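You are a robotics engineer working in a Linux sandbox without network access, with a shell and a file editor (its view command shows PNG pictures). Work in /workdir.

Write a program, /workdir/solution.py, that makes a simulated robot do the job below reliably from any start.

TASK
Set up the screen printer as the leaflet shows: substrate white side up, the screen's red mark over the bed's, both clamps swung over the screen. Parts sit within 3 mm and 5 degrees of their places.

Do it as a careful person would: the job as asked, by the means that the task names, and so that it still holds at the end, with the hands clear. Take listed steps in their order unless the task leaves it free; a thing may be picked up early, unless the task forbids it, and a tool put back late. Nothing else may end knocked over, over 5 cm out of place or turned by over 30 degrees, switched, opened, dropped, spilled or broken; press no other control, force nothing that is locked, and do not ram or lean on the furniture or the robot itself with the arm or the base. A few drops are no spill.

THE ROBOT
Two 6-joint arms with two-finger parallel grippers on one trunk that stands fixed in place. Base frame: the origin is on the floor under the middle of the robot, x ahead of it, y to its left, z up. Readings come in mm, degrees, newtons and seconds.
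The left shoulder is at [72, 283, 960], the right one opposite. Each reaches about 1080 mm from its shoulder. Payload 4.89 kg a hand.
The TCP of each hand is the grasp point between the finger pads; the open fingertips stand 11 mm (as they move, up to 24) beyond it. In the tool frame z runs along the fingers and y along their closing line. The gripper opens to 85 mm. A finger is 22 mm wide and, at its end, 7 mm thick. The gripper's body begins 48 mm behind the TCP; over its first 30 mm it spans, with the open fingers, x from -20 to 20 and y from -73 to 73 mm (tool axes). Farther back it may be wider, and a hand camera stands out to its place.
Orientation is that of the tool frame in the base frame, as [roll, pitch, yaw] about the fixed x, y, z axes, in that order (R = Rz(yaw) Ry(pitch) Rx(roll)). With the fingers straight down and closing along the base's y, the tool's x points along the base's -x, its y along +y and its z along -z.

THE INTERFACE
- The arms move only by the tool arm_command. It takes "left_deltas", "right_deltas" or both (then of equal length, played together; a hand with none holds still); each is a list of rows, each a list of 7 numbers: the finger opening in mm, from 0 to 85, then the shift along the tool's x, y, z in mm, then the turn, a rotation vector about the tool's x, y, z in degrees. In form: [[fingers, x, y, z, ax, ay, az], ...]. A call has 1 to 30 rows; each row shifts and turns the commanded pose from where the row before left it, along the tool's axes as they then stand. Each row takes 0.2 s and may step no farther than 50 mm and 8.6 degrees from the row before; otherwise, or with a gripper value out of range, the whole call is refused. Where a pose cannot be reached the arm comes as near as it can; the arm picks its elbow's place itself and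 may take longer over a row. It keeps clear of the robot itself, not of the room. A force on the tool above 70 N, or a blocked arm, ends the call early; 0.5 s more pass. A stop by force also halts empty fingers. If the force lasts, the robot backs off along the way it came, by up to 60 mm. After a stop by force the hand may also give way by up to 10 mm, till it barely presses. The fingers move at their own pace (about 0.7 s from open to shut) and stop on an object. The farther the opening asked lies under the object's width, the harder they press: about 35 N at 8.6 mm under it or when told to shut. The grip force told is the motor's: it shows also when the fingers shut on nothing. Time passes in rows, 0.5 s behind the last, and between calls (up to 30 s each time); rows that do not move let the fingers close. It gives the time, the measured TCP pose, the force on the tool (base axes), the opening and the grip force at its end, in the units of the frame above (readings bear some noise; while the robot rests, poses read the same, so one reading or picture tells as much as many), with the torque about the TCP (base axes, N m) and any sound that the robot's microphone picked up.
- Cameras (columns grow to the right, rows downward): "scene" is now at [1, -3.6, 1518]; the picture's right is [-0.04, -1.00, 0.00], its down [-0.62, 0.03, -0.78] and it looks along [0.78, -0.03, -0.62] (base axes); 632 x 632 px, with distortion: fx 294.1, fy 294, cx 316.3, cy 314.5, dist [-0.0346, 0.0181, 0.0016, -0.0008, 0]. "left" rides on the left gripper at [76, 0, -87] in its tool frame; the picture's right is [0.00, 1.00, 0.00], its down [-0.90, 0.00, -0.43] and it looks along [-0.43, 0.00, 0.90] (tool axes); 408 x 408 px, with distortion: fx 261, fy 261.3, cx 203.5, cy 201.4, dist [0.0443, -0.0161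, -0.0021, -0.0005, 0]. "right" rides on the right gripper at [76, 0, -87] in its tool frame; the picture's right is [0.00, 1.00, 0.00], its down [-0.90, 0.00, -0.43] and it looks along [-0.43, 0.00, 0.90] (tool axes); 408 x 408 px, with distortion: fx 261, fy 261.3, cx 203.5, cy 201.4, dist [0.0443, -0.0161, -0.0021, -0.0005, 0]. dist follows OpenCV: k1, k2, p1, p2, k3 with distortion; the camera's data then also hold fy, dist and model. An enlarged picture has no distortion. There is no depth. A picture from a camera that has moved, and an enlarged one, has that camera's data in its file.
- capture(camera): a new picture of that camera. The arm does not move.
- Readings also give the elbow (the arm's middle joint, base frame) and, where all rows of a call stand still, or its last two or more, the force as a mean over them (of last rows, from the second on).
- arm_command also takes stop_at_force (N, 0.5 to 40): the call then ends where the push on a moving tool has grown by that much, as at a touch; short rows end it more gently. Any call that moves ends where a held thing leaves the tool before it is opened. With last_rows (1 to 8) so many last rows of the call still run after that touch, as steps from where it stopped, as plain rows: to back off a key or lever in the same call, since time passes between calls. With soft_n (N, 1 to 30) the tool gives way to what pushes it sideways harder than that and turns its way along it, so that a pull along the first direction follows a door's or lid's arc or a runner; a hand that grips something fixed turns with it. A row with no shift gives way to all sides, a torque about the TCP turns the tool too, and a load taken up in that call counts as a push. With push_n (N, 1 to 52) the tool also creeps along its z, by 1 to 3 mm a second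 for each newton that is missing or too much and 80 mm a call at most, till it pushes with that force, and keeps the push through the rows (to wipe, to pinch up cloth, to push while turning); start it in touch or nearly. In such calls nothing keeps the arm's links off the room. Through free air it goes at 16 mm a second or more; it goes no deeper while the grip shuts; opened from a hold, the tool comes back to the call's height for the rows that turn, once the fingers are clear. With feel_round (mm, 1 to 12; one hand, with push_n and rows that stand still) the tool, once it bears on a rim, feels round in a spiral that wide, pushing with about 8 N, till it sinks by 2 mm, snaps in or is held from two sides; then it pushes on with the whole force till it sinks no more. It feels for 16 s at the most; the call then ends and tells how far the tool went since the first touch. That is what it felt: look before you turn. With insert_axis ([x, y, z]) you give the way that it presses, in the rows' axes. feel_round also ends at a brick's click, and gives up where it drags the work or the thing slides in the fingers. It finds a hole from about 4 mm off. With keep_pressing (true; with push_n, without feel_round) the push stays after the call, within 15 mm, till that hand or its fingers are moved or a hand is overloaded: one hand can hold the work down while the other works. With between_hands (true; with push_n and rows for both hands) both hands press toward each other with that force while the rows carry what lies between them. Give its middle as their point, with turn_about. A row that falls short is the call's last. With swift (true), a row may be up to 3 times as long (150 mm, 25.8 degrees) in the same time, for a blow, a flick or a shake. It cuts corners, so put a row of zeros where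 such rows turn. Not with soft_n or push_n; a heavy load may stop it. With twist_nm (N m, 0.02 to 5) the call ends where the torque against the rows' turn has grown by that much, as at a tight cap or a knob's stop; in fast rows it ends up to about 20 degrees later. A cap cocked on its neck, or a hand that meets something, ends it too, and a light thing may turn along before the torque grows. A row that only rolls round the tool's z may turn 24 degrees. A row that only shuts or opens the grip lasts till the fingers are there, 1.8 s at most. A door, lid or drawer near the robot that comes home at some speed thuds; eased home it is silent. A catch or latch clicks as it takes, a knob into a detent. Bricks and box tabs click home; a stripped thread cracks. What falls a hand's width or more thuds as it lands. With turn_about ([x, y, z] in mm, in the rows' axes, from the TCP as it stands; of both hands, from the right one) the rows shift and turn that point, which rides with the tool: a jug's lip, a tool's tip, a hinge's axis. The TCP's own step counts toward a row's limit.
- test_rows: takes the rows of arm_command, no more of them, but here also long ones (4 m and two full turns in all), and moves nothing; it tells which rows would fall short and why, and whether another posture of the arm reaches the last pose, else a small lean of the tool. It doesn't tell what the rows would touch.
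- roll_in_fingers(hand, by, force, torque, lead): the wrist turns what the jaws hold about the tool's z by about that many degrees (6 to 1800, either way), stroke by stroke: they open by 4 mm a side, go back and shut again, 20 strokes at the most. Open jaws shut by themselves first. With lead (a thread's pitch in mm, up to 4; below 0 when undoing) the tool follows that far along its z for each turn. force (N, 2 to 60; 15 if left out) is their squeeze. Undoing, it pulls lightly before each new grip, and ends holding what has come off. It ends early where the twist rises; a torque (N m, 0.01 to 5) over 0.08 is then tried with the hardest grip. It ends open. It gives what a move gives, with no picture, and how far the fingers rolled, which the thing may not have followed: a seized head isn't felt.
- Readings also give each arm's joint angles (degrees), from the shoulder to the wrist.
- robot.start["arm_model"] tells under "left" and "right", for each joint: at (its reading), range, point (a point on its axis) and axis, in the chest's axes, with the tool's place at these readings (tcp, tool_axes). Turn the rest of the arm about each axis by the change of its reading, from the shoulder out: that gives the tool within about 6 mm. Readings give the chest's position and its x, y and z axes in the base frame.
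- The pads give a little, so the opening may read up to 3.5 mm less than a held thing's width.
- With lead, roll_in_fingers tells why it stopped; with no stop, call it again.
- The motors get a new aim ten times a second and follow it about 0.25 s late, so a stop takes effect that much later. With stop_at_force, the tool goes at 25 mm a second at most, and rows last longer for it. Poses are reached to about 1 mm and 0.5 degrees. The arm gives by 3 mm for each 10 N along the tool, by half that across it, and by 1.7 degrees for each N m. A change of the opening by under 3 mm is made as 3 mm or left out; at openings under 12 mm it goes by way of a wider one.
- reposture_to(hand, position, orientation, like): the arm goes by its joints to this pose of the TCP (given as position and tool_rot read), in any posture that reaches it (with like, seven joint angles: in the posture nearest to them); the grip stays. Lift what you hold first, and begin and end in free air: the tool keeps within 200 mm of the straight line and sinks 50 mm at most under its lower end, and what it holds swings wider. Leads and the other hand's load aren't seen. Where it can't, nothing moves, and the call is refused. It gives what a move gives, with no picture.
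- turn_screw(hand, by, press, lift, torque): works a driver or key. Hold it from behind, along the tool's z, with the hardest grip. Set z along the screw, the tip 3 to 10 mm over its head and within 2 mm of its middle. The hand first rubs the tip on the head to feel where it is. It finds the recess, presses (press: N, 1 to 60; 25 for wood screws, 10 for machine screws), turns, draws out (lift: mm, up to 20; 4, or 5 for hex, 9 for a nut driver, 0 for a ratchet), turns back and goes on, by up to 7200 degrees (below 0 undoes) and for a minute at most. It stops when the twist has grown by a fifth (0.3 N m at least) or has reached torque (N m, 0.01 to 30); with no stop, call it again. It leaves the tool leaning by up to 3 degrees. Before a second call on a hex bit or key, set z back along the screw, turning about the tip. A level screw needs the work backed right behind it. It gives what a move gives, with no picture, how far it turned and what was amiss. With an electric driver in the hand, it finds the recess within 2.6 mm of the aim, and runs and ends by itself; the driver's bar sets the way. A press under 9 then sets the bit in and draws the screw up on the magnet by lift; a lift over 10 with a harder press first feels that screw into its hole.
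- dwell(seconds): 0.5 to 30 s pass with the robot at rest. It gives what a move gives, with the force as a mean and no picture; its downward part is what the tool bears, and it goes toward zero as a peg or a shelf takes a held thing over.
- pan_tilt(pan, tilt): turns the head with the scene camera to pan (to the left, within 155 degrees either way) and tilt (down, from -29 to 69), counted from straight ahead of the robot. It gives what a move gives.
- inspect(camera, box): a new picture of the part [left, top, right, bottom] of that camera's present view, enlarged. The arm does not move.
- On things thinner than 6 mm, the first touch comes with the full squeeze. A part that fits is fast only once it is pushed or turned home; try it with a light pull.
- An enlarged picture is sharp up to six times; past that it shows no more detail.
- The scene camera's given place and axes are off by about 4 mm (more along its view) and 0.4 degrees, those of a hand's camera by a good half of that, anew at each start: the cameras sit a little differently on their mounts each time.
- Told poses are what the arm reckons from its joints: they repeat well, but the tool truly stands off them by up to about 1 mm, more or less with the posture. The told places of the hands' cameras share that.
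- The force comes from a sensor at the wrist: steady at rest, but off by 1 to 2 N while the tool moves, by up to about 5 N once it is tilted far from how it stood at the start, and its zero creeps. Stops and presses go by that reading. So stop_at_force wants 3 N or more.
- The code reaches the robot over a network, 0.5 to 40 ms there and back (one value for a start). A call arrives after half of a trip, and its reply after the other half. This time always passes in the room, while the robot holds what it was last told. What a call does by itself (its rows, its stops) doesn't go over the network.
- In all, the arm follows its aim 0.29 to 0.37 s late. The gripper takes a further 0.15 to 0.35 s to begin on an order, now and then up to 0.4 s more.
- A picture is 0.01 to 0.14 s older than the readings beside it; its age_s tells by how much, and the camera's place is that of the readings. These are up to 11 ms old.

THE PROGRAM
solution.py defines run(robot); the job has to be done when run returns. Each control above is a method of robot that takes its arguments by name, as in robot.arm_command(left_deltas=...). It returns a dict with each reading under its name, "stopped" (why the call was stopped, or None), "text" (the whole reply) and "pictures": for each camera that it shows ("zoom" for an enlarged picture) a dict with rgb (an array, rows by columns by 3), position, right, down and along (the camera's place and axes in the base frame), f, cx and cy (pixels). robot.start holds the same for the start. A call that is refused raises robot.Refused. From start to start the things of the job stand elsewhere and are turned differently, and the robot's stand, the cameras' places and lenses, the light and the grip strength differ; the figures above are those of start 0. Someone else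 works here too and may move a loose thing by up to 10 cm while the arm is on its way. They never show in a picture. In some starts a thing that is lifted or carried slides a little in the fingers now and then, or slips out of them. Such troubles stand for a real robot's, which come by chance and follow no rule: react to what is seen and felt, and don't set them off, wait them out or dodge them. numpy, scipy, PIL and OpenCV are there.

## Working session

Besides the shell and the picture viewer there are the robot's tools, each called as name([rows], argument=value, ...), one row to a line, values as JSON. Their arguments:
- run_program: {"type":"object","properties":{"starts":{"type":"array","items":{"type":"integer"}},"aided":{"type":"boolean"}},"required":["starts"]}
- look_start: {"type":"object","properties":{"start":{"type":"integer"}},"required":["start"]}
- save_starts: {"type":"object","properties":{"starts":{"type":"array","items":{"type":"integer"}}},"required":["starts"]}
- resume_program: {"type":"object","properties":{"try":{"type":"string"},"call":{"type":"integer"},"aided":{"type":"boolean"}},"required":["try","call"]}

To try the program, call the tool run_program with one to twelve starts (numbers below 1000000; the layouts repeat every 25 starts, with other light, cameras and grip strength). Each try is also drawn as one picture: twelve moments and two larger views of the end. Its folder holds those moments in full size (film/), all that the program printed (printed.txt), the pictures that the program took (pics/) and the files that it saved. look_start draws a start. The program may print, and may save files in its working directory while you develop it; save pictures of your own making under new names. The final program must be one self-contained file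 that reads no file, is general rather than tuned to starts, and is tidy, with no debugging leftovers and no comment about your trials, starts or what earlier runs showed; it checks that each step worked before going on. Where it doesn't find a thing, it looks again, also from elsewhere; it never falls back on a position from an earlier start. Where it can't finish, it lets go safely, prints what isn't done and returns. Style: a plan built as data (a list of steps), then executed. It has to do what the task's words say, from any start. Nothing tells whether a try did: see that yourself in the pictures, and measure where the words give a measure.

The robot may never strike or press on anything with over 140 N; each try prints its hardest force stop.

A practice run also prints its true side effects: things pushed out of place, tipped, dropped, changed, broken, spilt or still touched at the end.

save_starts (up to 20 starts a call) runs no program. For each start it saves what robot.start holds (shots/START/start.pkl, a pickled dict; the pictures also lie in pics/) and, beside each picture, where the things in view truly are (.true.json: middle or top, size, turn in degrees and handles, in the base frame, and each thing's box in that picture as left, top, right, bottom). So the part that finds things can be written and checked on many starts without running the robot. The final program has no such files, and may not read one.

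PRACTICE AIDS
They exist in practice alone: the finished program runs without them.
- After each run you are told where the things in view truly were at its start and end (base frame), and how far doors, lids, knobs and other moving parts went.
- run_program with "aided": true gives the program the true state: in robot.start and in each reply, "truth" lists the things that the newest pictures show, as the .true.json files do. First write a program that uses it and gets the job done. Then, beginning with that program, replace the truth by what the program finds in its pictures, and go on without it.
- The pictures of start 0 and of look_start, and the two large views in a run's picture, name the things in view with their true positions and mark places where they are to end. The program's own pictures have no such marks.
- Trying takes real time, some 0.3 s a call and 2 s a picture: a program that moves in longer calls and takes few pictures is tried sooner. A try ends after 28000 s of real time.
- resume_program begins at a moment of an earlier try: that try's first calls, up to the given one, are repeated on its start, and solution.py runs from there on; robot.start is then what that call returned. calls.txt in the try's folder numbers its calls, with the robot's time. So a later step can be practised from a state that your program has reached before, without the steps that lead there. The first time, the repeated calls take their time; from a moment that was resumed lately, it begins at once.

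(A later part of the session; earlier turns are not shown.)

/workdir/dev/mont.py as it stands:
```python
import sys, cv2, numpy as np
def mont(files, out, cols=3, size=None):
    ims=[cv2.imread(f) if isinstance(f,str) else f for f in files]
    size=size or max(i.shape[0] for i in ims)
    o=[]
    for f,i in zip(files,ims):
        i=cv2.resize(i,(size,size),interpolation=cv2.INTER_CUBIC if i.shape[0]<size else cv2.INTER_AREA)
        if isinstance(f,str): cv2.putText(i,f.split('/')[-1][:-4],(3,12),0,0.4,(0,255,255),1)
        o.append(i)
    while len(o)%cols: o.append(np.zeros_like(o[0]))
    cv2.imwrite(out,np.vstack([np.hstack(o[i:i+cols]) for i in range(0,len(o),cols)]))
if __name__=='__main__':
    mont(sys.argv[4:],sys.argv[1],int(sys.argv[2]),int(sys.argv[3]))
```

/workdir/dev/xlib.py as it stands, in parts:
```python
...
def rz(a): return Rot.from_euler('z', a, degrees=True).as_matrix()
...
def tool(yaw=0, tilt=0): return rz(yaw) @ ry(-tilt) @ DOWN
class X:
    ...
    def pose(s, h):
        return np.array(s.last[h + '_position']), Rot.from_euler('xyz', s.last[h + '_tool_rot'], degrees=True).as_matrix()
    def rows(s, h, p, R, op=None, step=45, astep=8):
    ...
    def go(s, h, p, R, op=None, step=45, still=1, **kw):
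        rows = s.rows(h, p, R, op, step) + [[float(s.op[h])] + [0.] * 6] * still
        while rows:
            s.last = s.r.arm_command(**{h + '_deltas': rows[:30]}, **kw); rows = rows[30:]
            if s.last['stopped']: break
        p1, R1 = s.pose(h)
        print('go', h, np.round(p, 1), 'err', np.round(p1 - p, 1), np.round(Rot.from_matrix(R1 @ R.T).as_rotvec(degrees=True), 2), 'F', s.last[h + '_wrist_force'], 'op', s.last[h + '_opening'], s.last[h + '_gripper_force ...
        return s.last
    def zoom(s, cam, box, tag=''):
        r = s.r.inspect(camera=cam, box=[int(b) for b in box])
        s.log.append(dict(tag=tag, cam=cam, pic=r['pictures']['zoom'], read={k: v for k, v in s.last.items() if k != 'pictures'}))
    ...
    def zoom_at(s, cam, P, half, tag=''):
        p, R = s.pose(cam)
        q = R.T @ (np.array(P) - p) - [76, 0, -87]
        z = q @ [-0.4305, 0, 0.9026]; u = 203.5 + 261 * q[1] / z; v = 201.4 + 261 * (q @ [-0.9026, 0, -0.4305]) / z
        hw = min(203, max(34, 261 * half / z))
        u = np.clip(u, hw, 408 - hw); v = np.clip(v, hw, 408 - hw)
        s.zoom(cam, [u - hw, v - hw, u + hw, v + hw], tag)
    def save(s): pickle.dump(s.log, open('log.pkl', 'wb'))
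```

View /workdir/dev/m.png

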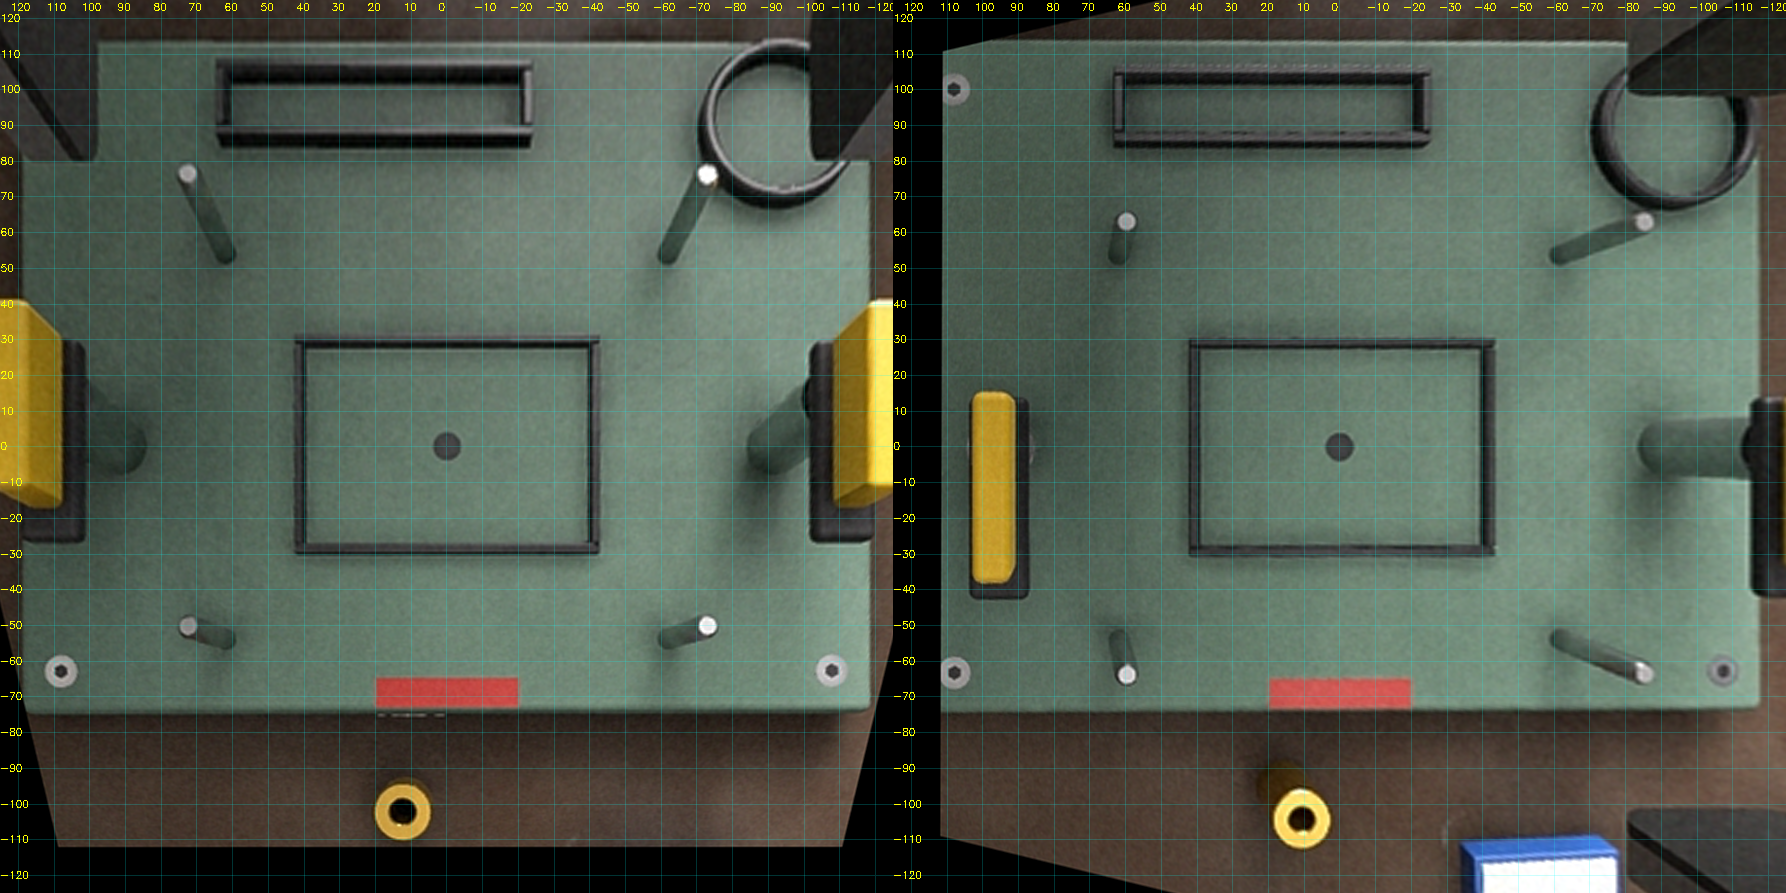

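```bash
cd /workdir; cat > dev/e2.py <<'EOF'
def run(robot):
    x = X(robot)
    def raw(h, rows, **kw):
        x.last = robot.arm_command(**{h + '_deltas': rows}, **kw); r = x.last
        print('raw', rows[0], len(rows), kw, r[h + '_position'], r[h + '_tool_rot'], r[h + '_wrist_force'], r[h + '_opening'], r[h+'_gripper_force'], r['stopped'], r['clock'])
        return r
    x.go('right', [400, -520, 1080], tool(0))
    x.go('left', [680, 300, 830], tool(0))
    for i in range(3): raw('left', [[85, 0, 0, 0, 0, 0, 0]])
    for i in range(5): raw('left', [[85, 0.3, 0, 0, 0, 0, 0]])
    for i in range(4): raw('left', [[85, 0, -0.3, 0, 0, 0, 0]])
    for op in (85, 70, 55, 42, 28, 16, 0):
        x.go('left', [665, 300, 775], tool(0), op, still=4)
        r = raw('left', [[op, 0, 0, 1.5, 0, 0, 0]] * 20, stop_at_force=4)
        if op == 0: print(r['text'])
        raw('left', [[op, 0, 0, 0, 0, 0, 0]] * 2)
    raw('left', [[0, 0, 0, 2, 0, 0, 0]] * 2)
    raw('left', [[0, 0, 0, 0, 0, 0, 0]] * 2)
    raw('left', [[0, 0, 0, 0, 0, 0, 0]] * 2)
    x.go('left', [665, 300, 900], tool(0), 85)
    robot.pan_tilt(pan=10, tilt=10)
    for yaw, op in ((0, 85), (0, 42), (0, 16), (90, 85)):
        x.go('left', [600, 100, 1350], tool(yaw), op, still=4)
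        x.zoom('scene', [250, 250, 400, 400], 'grip')
        x.zoom('left', [0, 0, 408, 408], 'fing')
    x.go('left', [600, 100, 1000], tool(0), 85)
    B = np.array([735., 100, 752])
    for yaw in (0, 90, -90):
        x.go('left', B + rz(yaw) @ [-40, 0, 100], tool(yaw, 15))
        x.zoom_at('left', B + [0, 0, 20], 130, 'bed')
    x.go('left', [700, 192, 850], tool(0, 15)); x.zoom_at('left', [726, 192, 800], 45, 'clamp')
    x.go('left', [735, 192 + 30, 850], tool(-90, 15)); x.zoom_at('left', [726, 192, 800], 45, 'clamp')
    for P, h in [([783, 355, 747], 95), ([597, 37, 745], 40)]:
        for yaw in (0, -90):
            x.go('left', np.array(P) + rz(yaw) @ [-40, 0, 110], tool(yaw, 15)); x.zoom_at('left', P, h, 'part')
    x.go('left', [500, 450, 1050], tool(0))
    for yaw in (0, 90, -90):
        x.go('right', B + [0, 0, 150], tool(yaw))
        x.zoom_at('right', B + [0, 0, 20], 130, 'bed')
    for P, h in [([812, -99, 746], 55), ([706, -191, 756], 55), ([606, -182, 758], 40)]:
        for yaw in (0, 90):
            x.go('right', np.array(P) + rz(yaw) @ [-40, 0, 100], tool(yaw, 15)); x.zoom_at('right', P, h, 'part')
    x.go('right', [800, 20, 900], tool(0, 50))
    x.zoom('right', [0, 0, 408, 408], 'leaf')
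    for b in ([40,40,220,220],[180,40,360,220],[40,180,220,360],[180,180,360,360]):
        x.zoom('right', b, 'leaf')
    x.save()
EOF
cat dev/xlib.py dev/e2.py > solution.py
```

```text
(no output)
```

run_program(starts=[6])

```text
start 6: the program ran to its end; ended at 146 s after 96 calls; force stops 0; side effects: none; picture: runs/005_start6/film.png
truly, at the start (base frame, mm): vacuum nest middle [812.0, -99.0, 746.0], turned 167.0 degrees; blank substrate middle [597.0, 37.0, 745.0], turned -177.0 degrees; spacer middle [612.0, 279.0, 751.0], turned -20.0 degrees; spacer middle [633.0, 112.0, 751.0], turned -53.0 degrees; spacer middle [618.0, -37.0, 751.0], turned 131.0 degrees; spacer middle [573.0, -86.0, 751.0], turned 69.0 degrees; printing screen middle [783.0, 355.0, 747.0], turned -80.0 degrees; squeegee middle [706.0, -191.0, 756.0], turned 85.0 degrees; paste pot middle [606.0, -182.0, 758.0], turned 90.0 degrees; left swing clamp middle [726.0, 192.0, 803.0], turned to 0.0 degrees (shut 0.0, open 90.0); red probe middle [599.0, -284.0, 749.0], turned 0.0 degrees; red probe middle [599.0, -326.0, 749.0], turned 0.0 degrees; right swing clamp middle [726.0, 8.0, 803.0], turned to 0.0 degrees (shut 0.0, open 90.0); red probe middle [599.0, -368.0, 749.0], turned 0.0 degrees; probe board middle [780.0, -331.0, 751.0], turned 0.0 degrees; red probe middle [599.0, -410.0, 749.0], turned 0.0 degrees
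truly, at the end (base frame, mm): vacuum nest middle [812.0, -99.0, 746.0], turned 167.0 degrees; blank substrate middle [597.0, 37.0, 745.0], turned -177.0 degrees; spacer middle [612.0, 279.0, 751.0], turned -20.0 degrees; spacer middle [633.0, 112.0, 751.0], turned -53.0 degrees; spacer middle [618.0, -37.0, 751.0], turned 131.0 degrees; printing screen middle [783.0, 355.0, 747.0], turned -80.0 degrees; squeegee middle [706.0, -191.0, 756.0], turned 85.0 degrees; left swing clamp middle [726.0, 192.0, 803.0], turned to 0.0 degrees (shut 0.0, open 90.0); screen printer leaflet middle [1015.0, 45.0, 873.0], turned -77.0 degrees
truly, parts that move: left swing clamp turns from 0 (shut) to 90 (open) degrees: 0 at the start, 0 to 0 on the way, 0 at the end; right swing clamp turns from 0 (shut) to 90 (open) degrees: 0 at the start, 0 to 0 on the way, 0 at the end
left [735 222 850] err [-0.2  0.1 -0.7] [ 0.1   0.1  -0.43] F [0.5, -0.2, -1.0] op 84.8 0.0 None [] [0.1, 36.2, 0.0, 87.8, 123.8, 75.1, -90.3] t 93.2
go left [743. 355. 857.] err [-0.8  0.1  0.4] [-0.1   0.1   0.37] F [-0.2, -0.9, 0.2] op 84.8 0.0 None [] [-6.4, 30.9, 0.0, 100.6, 146.3, 88.4, -5.8] t 96.5
go left [783. 395. 857.] err [ 0.1 -0.7 -0.9] [ 0.1   0.1  -0.23] F [0.5, 0.7, -1.1] op 84.8 0.0 None [] [-13.6, 39.5, 0.0, 79.7, 115.4, 75.6, -104.2] t 99.8
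go left [557.  37. 855.] err [ 0.7 -0.2  0.9] [ 0.1  -0.1  -0.17] F [0.7, -0.7, 0.0] op 84.8 0.0 None [] [28.0, 26.1, 0.0, 108.4, 147.9, 97.1, 27.0] t 103.1
go left [597.  77. 855.] err [0.4 0.4 0. ] [-0.1   0.39  0.2 ] F [0.1, 1.0, -1.1] op 84.8 0.1 None [] [14.7, 27.3, 0.0, 103.4, 134.3, 75.3, -74.6] t 106.4
go left [ 500  450 1050] err [-2.   0.4 -0.5] [-0.2 -0.2 -0. ] F [-0.3, -1.1, -0.4] op 84.8 0.1 None [] [-21.9, -8.7, 0.0, 111.8, 103.2, 89.7, -21.9] t 109.7
go right [735. 100. 902.] err [ 0.1 -0.4  0.5] [0.  0.  0.1] F [0.2, -0.9, -0.1] op 85.3 0.0 None [] [28.5, 56.2, 0.0, 41.5, 97.6, 90.0, 28.5] t 114.0
go right [735. 100. 902.] err [ 0.3 -0.6  0.7] [ 0.   0.1 -0.3] F [-0.1, -0.3, -0.2] op 85.3 0.0 None [] [28.5, 56.2, 0.0, 41.4, 97.5, 89.9, -61.2] t 117.3
go right [735. 100. 902.] err [ 0.4 -0.6  0.8] [-0.1  0.1  0.1] F [0.4, -0.1, -0.6] op 85.3 0.1 None [] [28.5, 56.2, 0.0, 41.3, 97.4, 90.1, 118.4] t 122.8
go right [772. -99. 846.] err [ 0.2 -0.1 -0.6] [ 0.1  -0.4   0.13] F [0.5, 0.1, 0.0] op 85.3 0.1 None [] [15.6, 42.8, 0.0, 81.2, 138.9, 94.0, 15.0] t 126.1
go right [ 812. -139.  846.] err [ 0.1  0.3 -0.3] [0.1  0.19 0.05] F [0.1, 0.4, -0.7] op 85.3 0.0 None [] [6.3, 48.3, 0.0, 66.8, 116.6, 75.0, -83.5] t 129.4
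go right [ 666. -191.  856.] err [-0.6  0.2 -0.4] [-0.  -0.1  0. ] F [1.1, -0.1, 0.2] op 85.3 0.1 None [] [9.8, 27.5, 0.0, 106.8, 149.1, 92.6, 9.4] t 132.7
go right [ 706. -231.  856.] err [ 0.5 -0.5  0.7] [-0.1 -0.   0. ] F [-0.3, 0.3, -0.6] op 85.3 0.1 None [] [-0.7, 32.2, 0.0, 93.5, 125.6, 75.1, -90.7] t 136.0
go right [ 566. -182.  858.] err [-0.8  0.1  0.6] [ 0.19 -0.1   0.05] F [1.0, 0.1, 0.0] op 85.3 0.2 None [] [12.7, 18.0, 0.0, 121.3, 154.2, 93.1, 12.3] t 139.3
go right [ 606. -222.  858.] err [-0.5  0.1 -0.6] [ 0.    0.19 -0.45] F [0.0, 0.3, -0.4] op 85.3 0.0 None [] [0.1, 21.6, 0.0, 110.8, 132.3, 75.0, -89.4] t 142.6
go right [800  20 900] err [-0.8  0.5  0. ] [ 0.13 -0.1   0.15] F [1.1, 0.2, 0.7] op 85.3 0.1 None [] [27.5, 49.8, 0.0, 80.1, 176.6, 110.6, 18.5] t 145.9
```

```bash
cd /workdir; ls runs/005*/pics | grep -v json | tr '\n' ' '; cat runs/005*/printed.txt | cut -c1-190 | head -70
```

```text
000_left.png 000_right.png 000_scene.png 054_zoom.png 055_zoom.png 057_zoom.png 058_zoom.png 060_zoom.png 061_zoom.png 064_zoom.png 065_zoom.png 069_zoom.png 071_zoom.png 074_zoom.png 076_zoom.png 079_zoom.png 081_zoom.png 084_zoom.png 086_zoom.png 089_zoom.png 093_zoom.png 095_zoom.png 098_zoom.png 100_zoom.png 103_zoom.png 105_zoom.png 107_zoom.png 110_zoom.png 112_zoom.png 114_zoom.png 115_zoom.png 116_zoom.png 117_zoom.png 118_zoom.png go right [ 400 -520 1080] err [ 0.2  0.2 -0.8] [ 0.  -0.1  0.1] F [0.3, -0.4, -0.2] op 85.3 0.0 None [] [-38.6, -22.5, 0.0, 117.1, 94.6, 89.9, -38.7] t 2.7
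go left [680 300 830] err [ 0.2  0.3 -0.1] [ 0.  -0.1  0.1] F [0.2, 0.4, -0.8] op 85.3 0.0 None [] [-1.3, 30.8, 0.0, 99.4, 130.3, 90.0, -1.2] t 4.5
raw [85, 0, 0, 0, 0, 0, 0] 1 {} [680.2, 300.5, 829.8] [180.0, 0.1, -179.9] [0.0, 0.1, -0.9] 85.3 0.0 None 5.4
raw [85, 0, 0, 0, 0, 0, 0] 1 {} [680.2, 300.5, 829.8] [180.0, 0.1, -179.9] [0.0, 0.2, -0.9] 85.3 0.0 None 6.3
raw [85, 0, 0, 0, 0, 0, 0] 1 {} [680.2, 300.5, 829.8] [180.0, 0.1, -179.9] [-0.1, 0.0, -0.9] 85.3 0.1 None 7.1
raw [85, 0.3, 0, 0, 0, 0, 0] 1 {} [680.2, 300.5, 829.8] [180.0, 0.1, -179.9] [0.0, 0.1, -0.6] 85.3 0.1 None 8.0
raw [85, 0.3, 0, 0, 0, 0, 0] 1 {} [680.2, 300.5, 829.8] [180.0, 0.1, -179.9] [0.0, 0.1, -0.6] 85.3 0.0 None 8.8
raw [85, 0.3, 0, 0, 0, 0, 0] 1 {} [679.2, 300.3, 829.9] [180.0, 0.1, -179.9] [-0.4, -0.5, -1.0] 85.3 0.0 None 9.7
raw [85, 0.3, 0, 0, 0, 0, 0] 1 {} [679.2, 300.3, 829.9] [180.0, 0.1, -179.9] [0.1, -0.3, -1.1] 85.3 0.0 None 10.5
raw [85, 0.3, 0, 0, 0, 0, 0] 1 {} [679.2, 300.3, 829.9] [180.0, 0.1, -179.9] [0.0, -0.4, -1.1] 85.3 0.0 None 11.4
raw [85, 0, -0.3, 0, 0, 0, 0] 1 {} [679.2, 300.4, 829.9] [180.0, 0.1, -179.9] [-0.3, -0.5, -1.3] 85.3 0.0 None 12.2
raw [85, 0, -0.3, 0, 0, 0, 0] 1 {} [679.2, 300.3, 829.9] [180.0, 0.1, -179.9] [0.2, -0.5, -1.2] 85.3 0.0 None 13.1
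raw [85, 0, -0.3, 0, 0, 0, 0] 1 {} [679.2, 300.3, 829.9] [180.0, 0.1, -179.9] [0.0, -0.4, -0.9] 85.3 0.0 None 14.0
raw [85, 0, -0.3, 0, 0, 0, 0] 1 {} [678.3, 299.2, 829.9] [180.0, 0.1, -179.9] [-0.2, -0.6, -1.1] 85.3 0.1 None 14.8
go left [665 300 775] err [0.6 0.1 0. ] [ 0.  -0.1  0.1] F [0.0, -0.7, -0.1] op 85.3 0.0 None [] [-1.4, 34.6, 0.0, 103.7, 138.4, 90.0, -1.2] t 16.7
raw [85, 0, 0, 1.5, 0, 0, 0] 20 {'stop_at_force': 4} [665.4, 299.7, 750.9] [179.9, 0.1, -179.9] [-0.6, -1.3, -0.3] 85.3 0.5 stopped in row 19 (left hand): the force on the tool changed by as
raw [85, 0, 0, 0, 0, 0, 0] 2 {} [665.4, 299.8, 750.9] [180.0, 0.1, -179.9] [-0.7, -1.3, -0.3] 85.3 0.2 None 22.1
go left [665 300 775] err [-0.1  0.  -0.1] [-0.   0.  -0.4] F [0.3, 0.4, -0.4] op 70.5 0.1 None [] [-1.3, 34.6, 0.0, 103.7, 138.3, 90.0, -1.7] t 23.8
raw [70, 0, 0, 1.5, 0, 0, 0] 20 {'stop_at_force': 4} [664.8, 300.0, 756.4] [179.9, -0.1, 179.7] [0.6, -0.3, 0.5] 70.5 0.4 stopped in row 16 (left hand): the force on the tool changed by as m
raw [70, 0, 0, 0, 0, 0, 0] 2 {} [664.8, 300.0, 756.4] [179.9, 0.0, 179.7] [0.3, 0.0, 0.7] 70.5 0.2 None 28.5
go left [665 300 775] err [ 0.7  0.1 -0.2] [0.1 0.  0.2] F [-0.5, -0.1, -1.3] op 55.6 0.1 None [] [-1.3, 34.7, 0.0, 103.6, 138.3, 90.1, -1.1] t 30.2
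raw [55, 0, 0, 1.5, 0, 0, 0] 20 {'stop_at_force': 4} [665.5, 300.1, 760.0] [179.9, -0.1, -179.8] [0.4, -0.5, 0.7] 55.6 0.0 stopped in row 12 (left hand): the force on the tool changed by as 
raw [55, 0, 0, 0, 0, 0, 0] 2 {} [665.5, 300.1, 760.0] [179.9, 0.0, -179.8] [0.1, -0.5, 0.2] 55.6 0.0 None 34.2
go left [665 300 775] err [-0.7 -0.1  0.1] [0.1 0.  0.2] F [-0.4, -0.2, -1.1] op 42.4 0.1 None [] [-1.3, 34.6, 0.0, 103.8, 138.3, 90.1, -1.1] t 35.8
raw [42, 0, 0, 1.5, 0, 0, 0] 20 {'stop_at_force': 4} [664.6, 299.7, 762.2] [179.9, -0.1, -179.8] [-0.5, -0.1, -0.2] 42.4 0.3 stopped in row 11 (left hand): the force on the tool changed by a
raw [42, 0, 0, 0, 0, 0, 0] 2 {} [664.6, 299.8, 762.2] [179.9, 0.0, -179.8] [-0.5, -0.2, -0.7] 42.4 0.2 None 39.6
go left [665 300 775] err [ 0.2  1.  -0.1] [-0.4  0.  -0.3] F [0.2, -1.0, -0.5] op 28.4 0.0 None [] [-1.6, 34.6, 0.0, 103.8, 138.4, 89.6, -1.9] t 41.2
raw [28, 0, 0, 1.5, 0, 0, 0] 20 {'stop_at_force': 4} [665.5, 300.9, 763.8] [-179.6, 0.0, 179.7] [-0.4, -0.4, 0.5] 28.4 0.9 stopped in row 10 (left hand): the force on the tool changed by as 
raw [28, 0, 0, 0, 0, 0, 0] 2 {} [665.6, 300.9, 763.9] [-179.6, 0.0, 179.7] [-0.4, -0.5, 0.0] 28.4 0.0 None 44.8
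go left [665 300 775] err [-0.6 -0.5 -0.5] [0.1 0.1 0.2] F [-0.7, 0.2, -0.5] op 15.7 0.0 None [] [-1.2, 34.6, 0.0, 103.8, 138.3, 90.1, -1.1] t 46.4
raw [16, 0, 0, 1.5, 0, 0, 0] 20 {'stop_at_force': 4} [664.4, 299.4, 764.5] [179.9, -0.1, -179.8] [-0.7, -0.8, 0.2] 15.7 0.1 stopped in row 9 (left hand): the force on the tool changed by as 
raw [16, 0, 0, 0, 0, 0, 0] 2 {} [664.4, 299.4, 764.5] [179.9, -0.1, -179.8] [-1.0, -0.9, 0.0] 15.7 0.1 None 49.9
go left [665 300 775] err [-0.1  0.2 -0.2] [ 0.1 -0.  -0.3] F [0.0, 0.3, -1.6] op 0.0 22.5 None [] [-1.3, 34.6, 0.0, 103.7, 138.3, 90.1, -1.6] t 51.5
raw [0, 0, 0, 1.5, 0, 0, 0] 20 {'stop_at_force': 4} [665.3, 299.9, 764.0] [179.9, -0.1, 179.7] [0.1, -0.4, 0.3] 0.0 22.4 stopped in row 10 (left hand): the force on the tool changed by as mu
clock: 54.0
left_position: [665.3, 299.9, 764.0]
left_tool_rot: [179.9, -0.1, 179.7]
left_wrist_force: [0.1, -0.4, 0.3]
left_moment: [0.06, 0.0, 0.0]
left_opening: 0.0
left_gripper_force: 22.4
left_joint angles: [-1.3, 35.8, 0.0, 103.8, 139.6, 90.1, -1.6]
left_elbow: [308.8, 418.9, 1304.9]
right_position: [400.3, -520.0, 1079.2]
right_tool_rot: [180.0, 0.0, -179.9]
right_wrist_force: [-0.1, -0.3, -0.3]
right_moment: [0.06, -0.01, -0.02]
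right_opening: 85.3
right_gripper_force: 0.0
right_joint angles: [-38.6, -22.5, 0.0, 117.1, 94.6, 90.0, -38.6]
right_elbow: [-63.1, -313.2, 1352.9]
left joints allow a turn about the tool's z of: [170.0, -170.0]
chest position: [-0.0, -0.1, 960.0]
chest axes: [[1.0, 0.0, 0.0], [0.0, 1.0, 0.0], [0.0, 0.0, 1.0]]
head pan, tilt: [7.4, 55.8]
stopped in row 10 (left hand): the force on the tool changed by as much as was asked; the commanded pose now lies on the row's line, as far along as the tool got
raw [0, 0, 0, 0, 0, 0, 0] 2 {} [665.3, 299.9, 764.0] [179.9, 0.0, 179.7] [0.2, -0.5, 0.0] 0.0 22.7 None 55.0
raw [0, 0, 0, 2, 0, 0, 0] 2 {} [665.3, 299.9, 764.0] [179.9, -0.1, 179.7] [-2.4, -0.3, 9.3] 0.0 23.0 None 56.1
raw [0, 0, 0, 0, 0, 0, 0] 2 {} [665.3, 299.9, 764.0] [179.9, -0.1, 179.7] [-2.5, -0.1, 9.2] 0.0 22.5 None 57.1
raw [0, 0, 0, 0, 0, 0, 0] 2 {} [665.3, 299.9, 764.0] [179.9, -0.1, 179.7] [-2.3, -0.1, 9.0] 0.0 23.2 None 58.2
go left [665 300 900] err [ 0.   0.1 -4.4] [ 0.1 -0.2  0. ] F [0.0, -0.2, -1.2] op 85.3 0.0 None [] [-1.3, 23.8, 0.0, 98.9, 122.8, 90.1, -1.3] t 59.9
go left [ 600  100 1350] err [1.5 1.6 1. ] [-0.2  0.2  0. ] F [0.1, 0.1, -0.8] op 85.3 0.1 None [] [18.0, 35.8, 0.0, 6.7, 42.4, 89.7, 18.1] t 65.4
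go left [ 600  100 1350] err [-0.3  0.3  0.3] [-0.1 -0.2 -0. ] F [-0.4, 0.0, -0.6] op 42.4 0.1 None [] [18.3, 33.7, 0.0, 11.0, 45.0, 89.9, 18.3] t 67.1
go left [ 600  100 1350] err [ 1.1 -0.1  0.1] [ 0.3  0.3 -0. ] F [-0.7, 0.1, -0.5] op 16.5 0.1 None [] [18.4, 37.4, 0.0, 3.7, 40.7, 90.1, 18.4] t 68.9
go left [ 600  100 1350] err [-1.   0.2  0.1] [-0.3 -0.   0.1] F [-0.3, -0.8, -0.6] op 84.8 0.1 None [] [18.2, 33.6, 0.0, 11.3, 45.0, 89.7, 108.3] t 72.8
go left [ 600  100 1000] err [ 0.9  0.1 -1. ] [-0.  0. -0.] F [0.0, -0.6, -0.5] op 84.8 0.1 None [] [18.3, 19.4, 0.0, 88.4, 107.8, 90.0, 18.3] t 76.2
go left [695. 100. 852.] err [-0.3  0.5  1. ] [0.29 0.   0.08] F [-0.2, -0.4, -0.2] op 84.8 0.1 None [] [17.5, 34.6, 0.0, 94.6, 143.5, 94.8, 16.9] t 77.8
go left [735.  60. 852.] err [-0.2  0.3  0. ] [-0.   -0.29 -0.28] F [-0.9, -1.0, -0.4] op 84.8 0.1 None [] [22.4, 48.8, 0.0, 62.8, 106.1, 104.0, 112.9] t 81.1
go left [735. 140. 852.] err [ 0.2 -0.1 -0.4] [0.  0.  0.2] F [0.1, 0.1, -1.1] op 84.8 0.0 None [] [6.9, 38.7, 0.0, 83.7, 124.2, 75.1, -82.7] t 86.6
go left [700 192 850] err [0.5 0.  0.2] [-0.19 -0.1   0.15] F [-0.6, -1.1, 0.1] op 84.8 0.1 None [] [9.0, 31.3, 0.0, 101.3, 147.5, 92.2, 8.9] t 89.9
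```

```bash
cd /workdir; P=runs/005_start6/pics; python3 dev/mont.py dev/m.png 4 450 $P/054_zoom.png $P/057_zoom.png $P/060_zoom.png $P/064_zoom.png $P/055_zoom.png $P/058_zoom.png $P/061_zoom.png $P/069_zoom.png $P/076_zoom.png $P/079_zoom.png $P/081_zoom.png $P/086_zoom.png;  python3 dev/mont.py dev/m2.png 4 450 $P/100_zoom.png $P/105_zoom.png $P/107_zoom.png $P/110_zoom.png $P/115_zoom.png $P/116_zoom.png $P/117_zoom.png $P/118_zoom.png
```

```text
(no output)
```

View /workdir/dev/m.png

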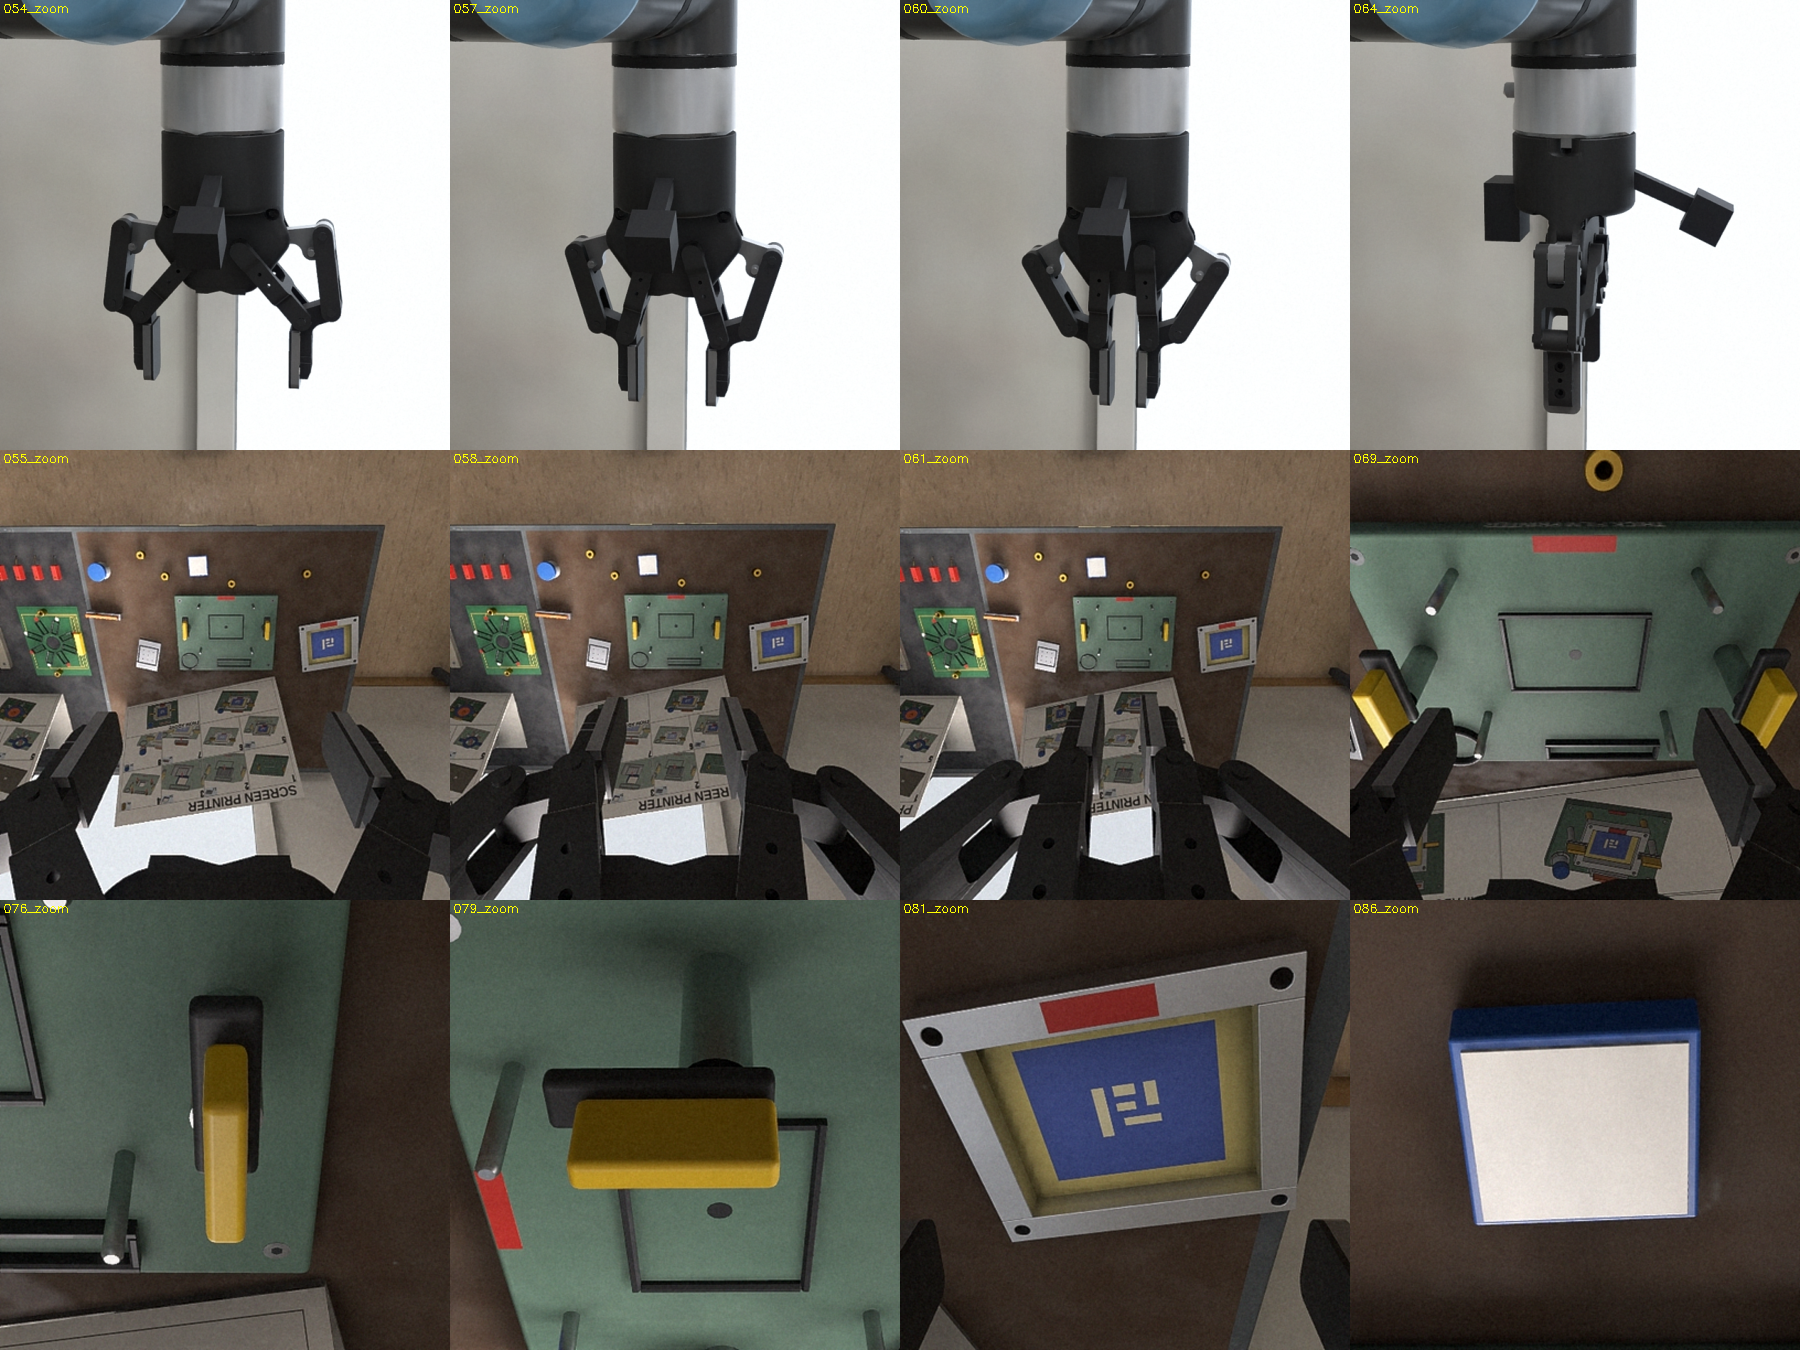

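View /workdir/dev/m2.png

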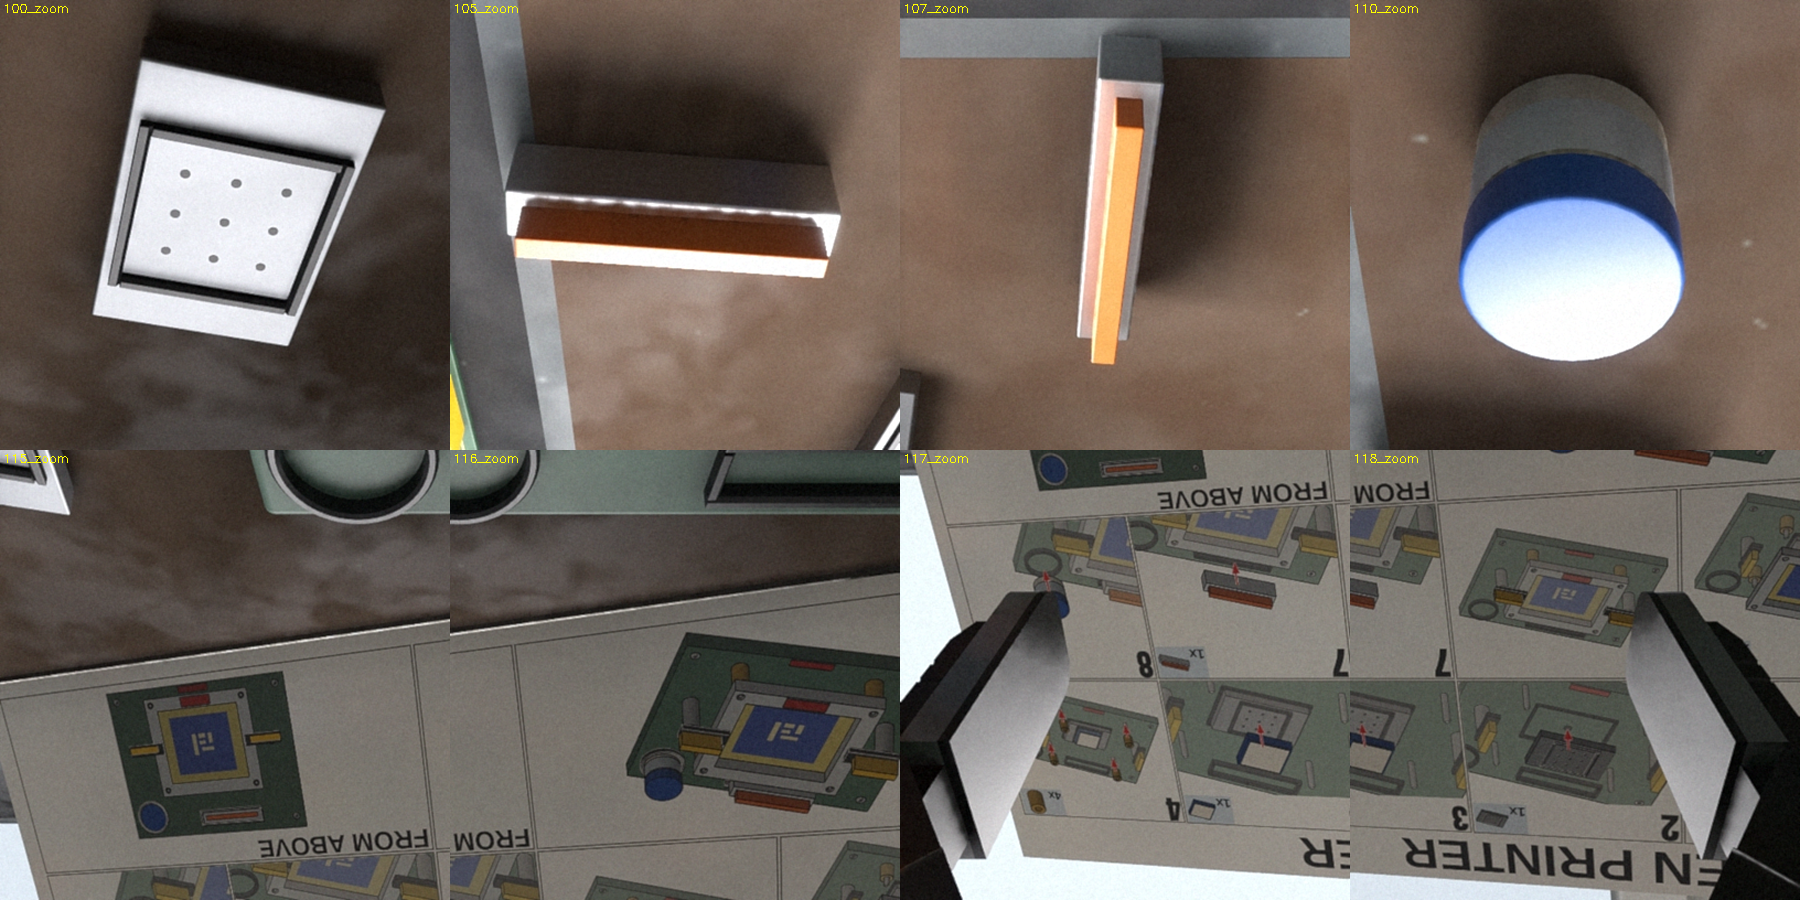

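```bash
cd /workdir
mkdir -p dev/src; cat > dev/meas.py <<'EOF'
import pickle, numpy as np, cv2, sys
from scipy.spatial.transform import Rotation as Rot
from scipy.optimize import least_squares
np.set_printoptions(precision=2,suppress=True,linewidth=200)
L=pickle.load(open('runs/004_start6/log.pkl','rb'))+pickle.load(open('runs/005_start6/log.pkl','rb'))
def cam(p,c):
    C=Rot.from_matrix(np.array([p['right'],p['down'],p['along']]).T).as_matrix()
    return p['position']+C@c[:3], C@Rot.from_rotvec(c[3:6],degrees=True).as_matrix()
def proj(p,c,P):
    t,C=cam(p,c); q=(np.atleast_2d(P)-t)@C
    return q[:,:2]/q[:,2:]*p['f']+[p['cx'],p['cy']]
def rz(a): return Rot.from_euler('z',a,degrees=True).as_matrix()
def pts(g,v):
    k=g['k']; cx,cy,a,b,z,zf=[v.get((g['n'],q),g.get(q,0)) for q in ('cx','cy','a','b','z','zf')]
    if 'zf' not in g: zf=z
    out=[]
    for (ox,oy) in g.get('at',[(0,0)]):
        if k=='c':
            t=np.linspace(0,2*np.pi,24 if g['a']<6 else 48,endpoint=False); n=np.c_[np.cos(t),np.sin(t)]; p=n*a
        else:
            t=np.linspace(-.85,.85,14); o=np.ones_like(t)
            p=np.r_[np.c_[o,t],np.c_[-o,t],np.c_[t,o],np.c_[t,-o]]*[a/2,b/2]; n=np.r_[np.c_[o,0*t],np.c_[-o,0*t],np.c_[0*t,o],np.c_[0*t,-o]]
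        if g.get('hollow'): n=-n
        out.append(np.c_[p+[cx+ox,cy+oy],np.full(len(p),z),np.full(len(p),zf),n])
    return np.vstack(out)
def world(G,v,pose,campos):
    E=np.vstack([pts(g,v) for g in G]); R=rz(pose[3])
    P=E[:,:3]@R.T+pose[:3]; N=np.c_[E[:,4:6],0*E[:,0]]@R.T
    front=((campos-P)*N).sum(1)>0
    P[front,2]+=(E[:,3]-E[:,2])[front]
    return P,N
def fit(G,views,pose,free,cs,freecam=False,rng=(2.5,1.5,1,.7,.5),freez=False,show=None):
    x0=np.r_[pose,[next(g for g in G if g['n']==n).get(q,0) for n,q in free],cs[L[views[0]]['cam']] if freecam else []]
    x=x0.copy(); off=np.zeros(2*len(views))
    def un(x): return x[:4],dict(zip(free,x[4:])),(lambda i: x[-6:] if freecam else cs[L[i]['cam']])
    gid=np.concatenate([[j]*len(pts(g,{})) for j,g in enumerate(G)])
    sg=np.array([G[j].get('w',(0,0,0)) for j in gid],float)
    for r in rng:
        po,v,c=un(x); M=[]
        for i in views:
            p=L[i]['pic']; t,C=cam(p,c(i)); P,N=world(G,v,po,t)
            uv=proj(p,c(i),P); T=proj(p,c(i),P+np.cross([0,0,1],N)*.1)-uv; T/=np.linalg.norm(T,axis=1)[:,None]
            n=np.c_[-T[:,1],T[:,0]]; n*=np.sign(((proj(p,c(i),P+N*.1)-uv)*n).sum(1))[:,None]
            sc=p['f']/((P-t)@C[:,2]); s=np.linspace(-1,1,41)[None]*(r*sc[:,None]+.5)
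            im=cv2.GaussianBlur(p['rgb'].astype('f4'),(0,0),.7)
            def samp(d): 
                q=(uv[:,None]+(s+d)[...,None]*n[:,None]); return sum(cv2.remap(im,*(q+k*T[:,None]).astype('f4').transpose(2,0,1),cv2.INTER_CUBIC) for k in (-1.5,0,1.5))/3
            a,b=samp(-.7),samp(.7); g=np.linalg.norm(a-b,axis=2); g*=(((np.log(a+10)-np.log(b+10))*sg[:,None]).sum(2)>=0)
            k=g.argmax(1); ok=(k>0)&(k<40)&(g.max(1)>6)&(uv>4).all(1)&(uv<403).all(1)
            M.append((i,ok,uv+n*s[np.arange(len(k)),k][:,None],n,sc))
        def res(x):
            po,v,c=un(x); out=[]
            for i,ok,tg,n,sc in M:
                p=L[i]['pic']; P,N=world(G,v,po,cam(p,c(i))[0]); out.append((((proj(p,c(i),P)-tg)*n).sum(1)/sc)[ok])
            pr=np.full(len(x),.02); pr[2]=.02 if freez else 10
            return np.r_[np.concatenate(out),(x-x0)*pr]
        x=least_squares(res,x,loss='cauchy',f_scale=r/3).x
    po,v,c=un(x); e=res(x)[:-len(x)]
    print('pose',po,'rms',np.median(abs(e)).round(3),'n',len(e),'cam',x[-6:] if freecam else ''); print('  ',{f'{a}.{b}':round(float(w),2) for (a,b),w in v.items()})
    ims=[]
    for i in views:
        p=L[i]['pic']; im=cv2.resize(p['rgb'][...,::-1],None,fx=1.5,fy=1.5,interpolation=cv2.INTER_CUBIC)
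        for u in proj(p,c(i),world(G,v,po,cam(p,c(i))[0])[0]): cv2.circle(im,tuple(np.round(((u+.5)*1.5-.5)*8).astype(int)),6,(255,0,255),-1,cv2.LINE_AA,3)
        ims.append(im)
    return x,ims
if __name__=='__main__':
    print([(i,l['cam'][0],l['tag']) for i,l in enumerate(L) if l['tag'] in('bed','part','clamp')])
    D=(-1,-1,-1);B=(1,1,1)
    bed=[dict(n='pin',k='c',a=2.2,z=35,at=[(54,62),(54,-62),(-54,62),(-54,-62)],w=B),dict(n='dot',k='c',a=4,z=0),
     dict(n='red',k='r',cx=-69,a=8,b=40,z=0,w=(1,-1,0)),dict(n='scr',k='c',a=4.5,z=0,at=[(-63,108),(-63,-108),(100,108)],w=(1,-1,0)),
     dict(n='fo',k='r',a=60,b=84,z=3,zf=0,w=D),dict(n='fi',k='r',a=55.5,b=79.5,z=3,zf=0,w=D,hollow=1),
     dict(n='so',k='r',cx=95,cy=20,a=21,b=87,z=6,zf=0,w=D),dict(n='si',k='r',cx=95,cy=20,a=15.5,b=81.5,z=6,zf=0,w=D,hollow=1),
     dict(n='ro',k='c',cx=90,cy=-93,a=22,z=6,zf=0,w=D),dict(n='ri',k='c',cx=90,cy=-93,a=19,z=6,zf=0,w=D,hollow=1),
     dict(n='pl',k='r',cx=19,a=188,b=236,z=0,w=(-1,1,0))]
    cs={'left':np.load('dev/c6.npy'),'right':np.zeros(6)}
    free=[('pin','a'),('pin','z'),('dot','a'),('red','cx'),('red','a'),('red','b'),('scr','a'),('scr','cx')]+[(n,q) for n in('fo','fi') for q in('a','b','z')]+[(n,q) for n in('so','si') for q in('cx','cy','a','b','z')]+[(n,q) for n in('ro','ri') for q in('cx','cy','a','z')]+[('pl',q) for q in('cx','a','b')]
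    x,ims=fit(bed,[1,2,3,4,5,6,7,8,29,30,31],np.array([734.7,101.3,752,0]),free,cs,True); cs['left']=x[-6:]
    x,ims2=fit(bed,[38,39,40],np.array([734.7,100,752,0]),[],cs,True,rng=(4,3,2,1.5,1,.7)); cs['right']=x[-6:]
    pickle.dump(cs,open('dev/cs.pkl','wb'))
    sys.path.insert(0,'dev'); from mont import mont
    mont([ims[1],ims[3],ims[9]],'dev/m.png',3)
EOF
python3 dev/meas.py
```

```text
[(29, 'l', 'bed'), (30, 'l', 'bed'), (31, 'l', 'bed'), (32, 'l', 'clamp'), (33, 'l', 'clamp'), (34, 'l', 'part'), (35, 'l', 'part'), (36, 'l', 'part'), (37, 'l', 'part'), (38, 'r', 'bed'), (39, 'r', 'bed'), (40, 'r', 'bed'), (41, 'r', 'part'), (42, 'r', 'part'), (43, 'r', 'part'), (44, 'r', 'part'), (45, 'r', 'part'), (46, 'r', 'part')]
pose [734.72 101.37 756.23   0.03] rms 0.144 n 3862 cam [ 1.75  2.02 -2.43 -0.11 -0.16  0.02]
   {'pin.a': 1.95, 'pin.z': 34.91, 'dot.a': 3.87, 'red.cx': -69.05, 'red.a': 8.58, 'red.b': 39.96, 'scr.a': 4.35, 'scr.cx': 0.11, 'fo.a': 60.75, 'fo.b': 85.13, 'fo.z': 2.21, 'fi.a': 54.7, 'fi.b': 78.72, 'fi.z': -1.58, 'so.cx': 93.02, 'so.cy': 21.09, 'so.a': 18.81, 'so.b': 84.92, 'so.z': 5.47, 'si.cx': 94.3, 'si.cy': 20.09, 'si.a': 14.23, 'si.b': 80.69, 'si.z': 0.66, 'ro.cx': 88.04, 'ro.cy': -92.04, 'ro.a': 21.9, 'ro.z': 1.61, 'ri.cx': 88.4, 'ri.cy': -92.08, 'ri.a': 18.41, 'ri.z': 1.88, 'pl.cx': 19.97, 'pl.a': 187.24, 'pl.b': 236.83}
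pose [736.48 101.89 752.   -44.9 ] rms 0.282 n 1394 cam [ 54.14  22.    14.15  -0.03 -19.62  40.46]
   {}/workdir/dev/meas.py:48: RuntimeWarning: invalid value encountered in log
  a,b=samp(-.7),samp(.7); g=np.linalg.norm(a-b,axis=2); g*=(((np.log(a+10)-np.log(b+10))*sg[:,None]).sum(2)>=0)
```

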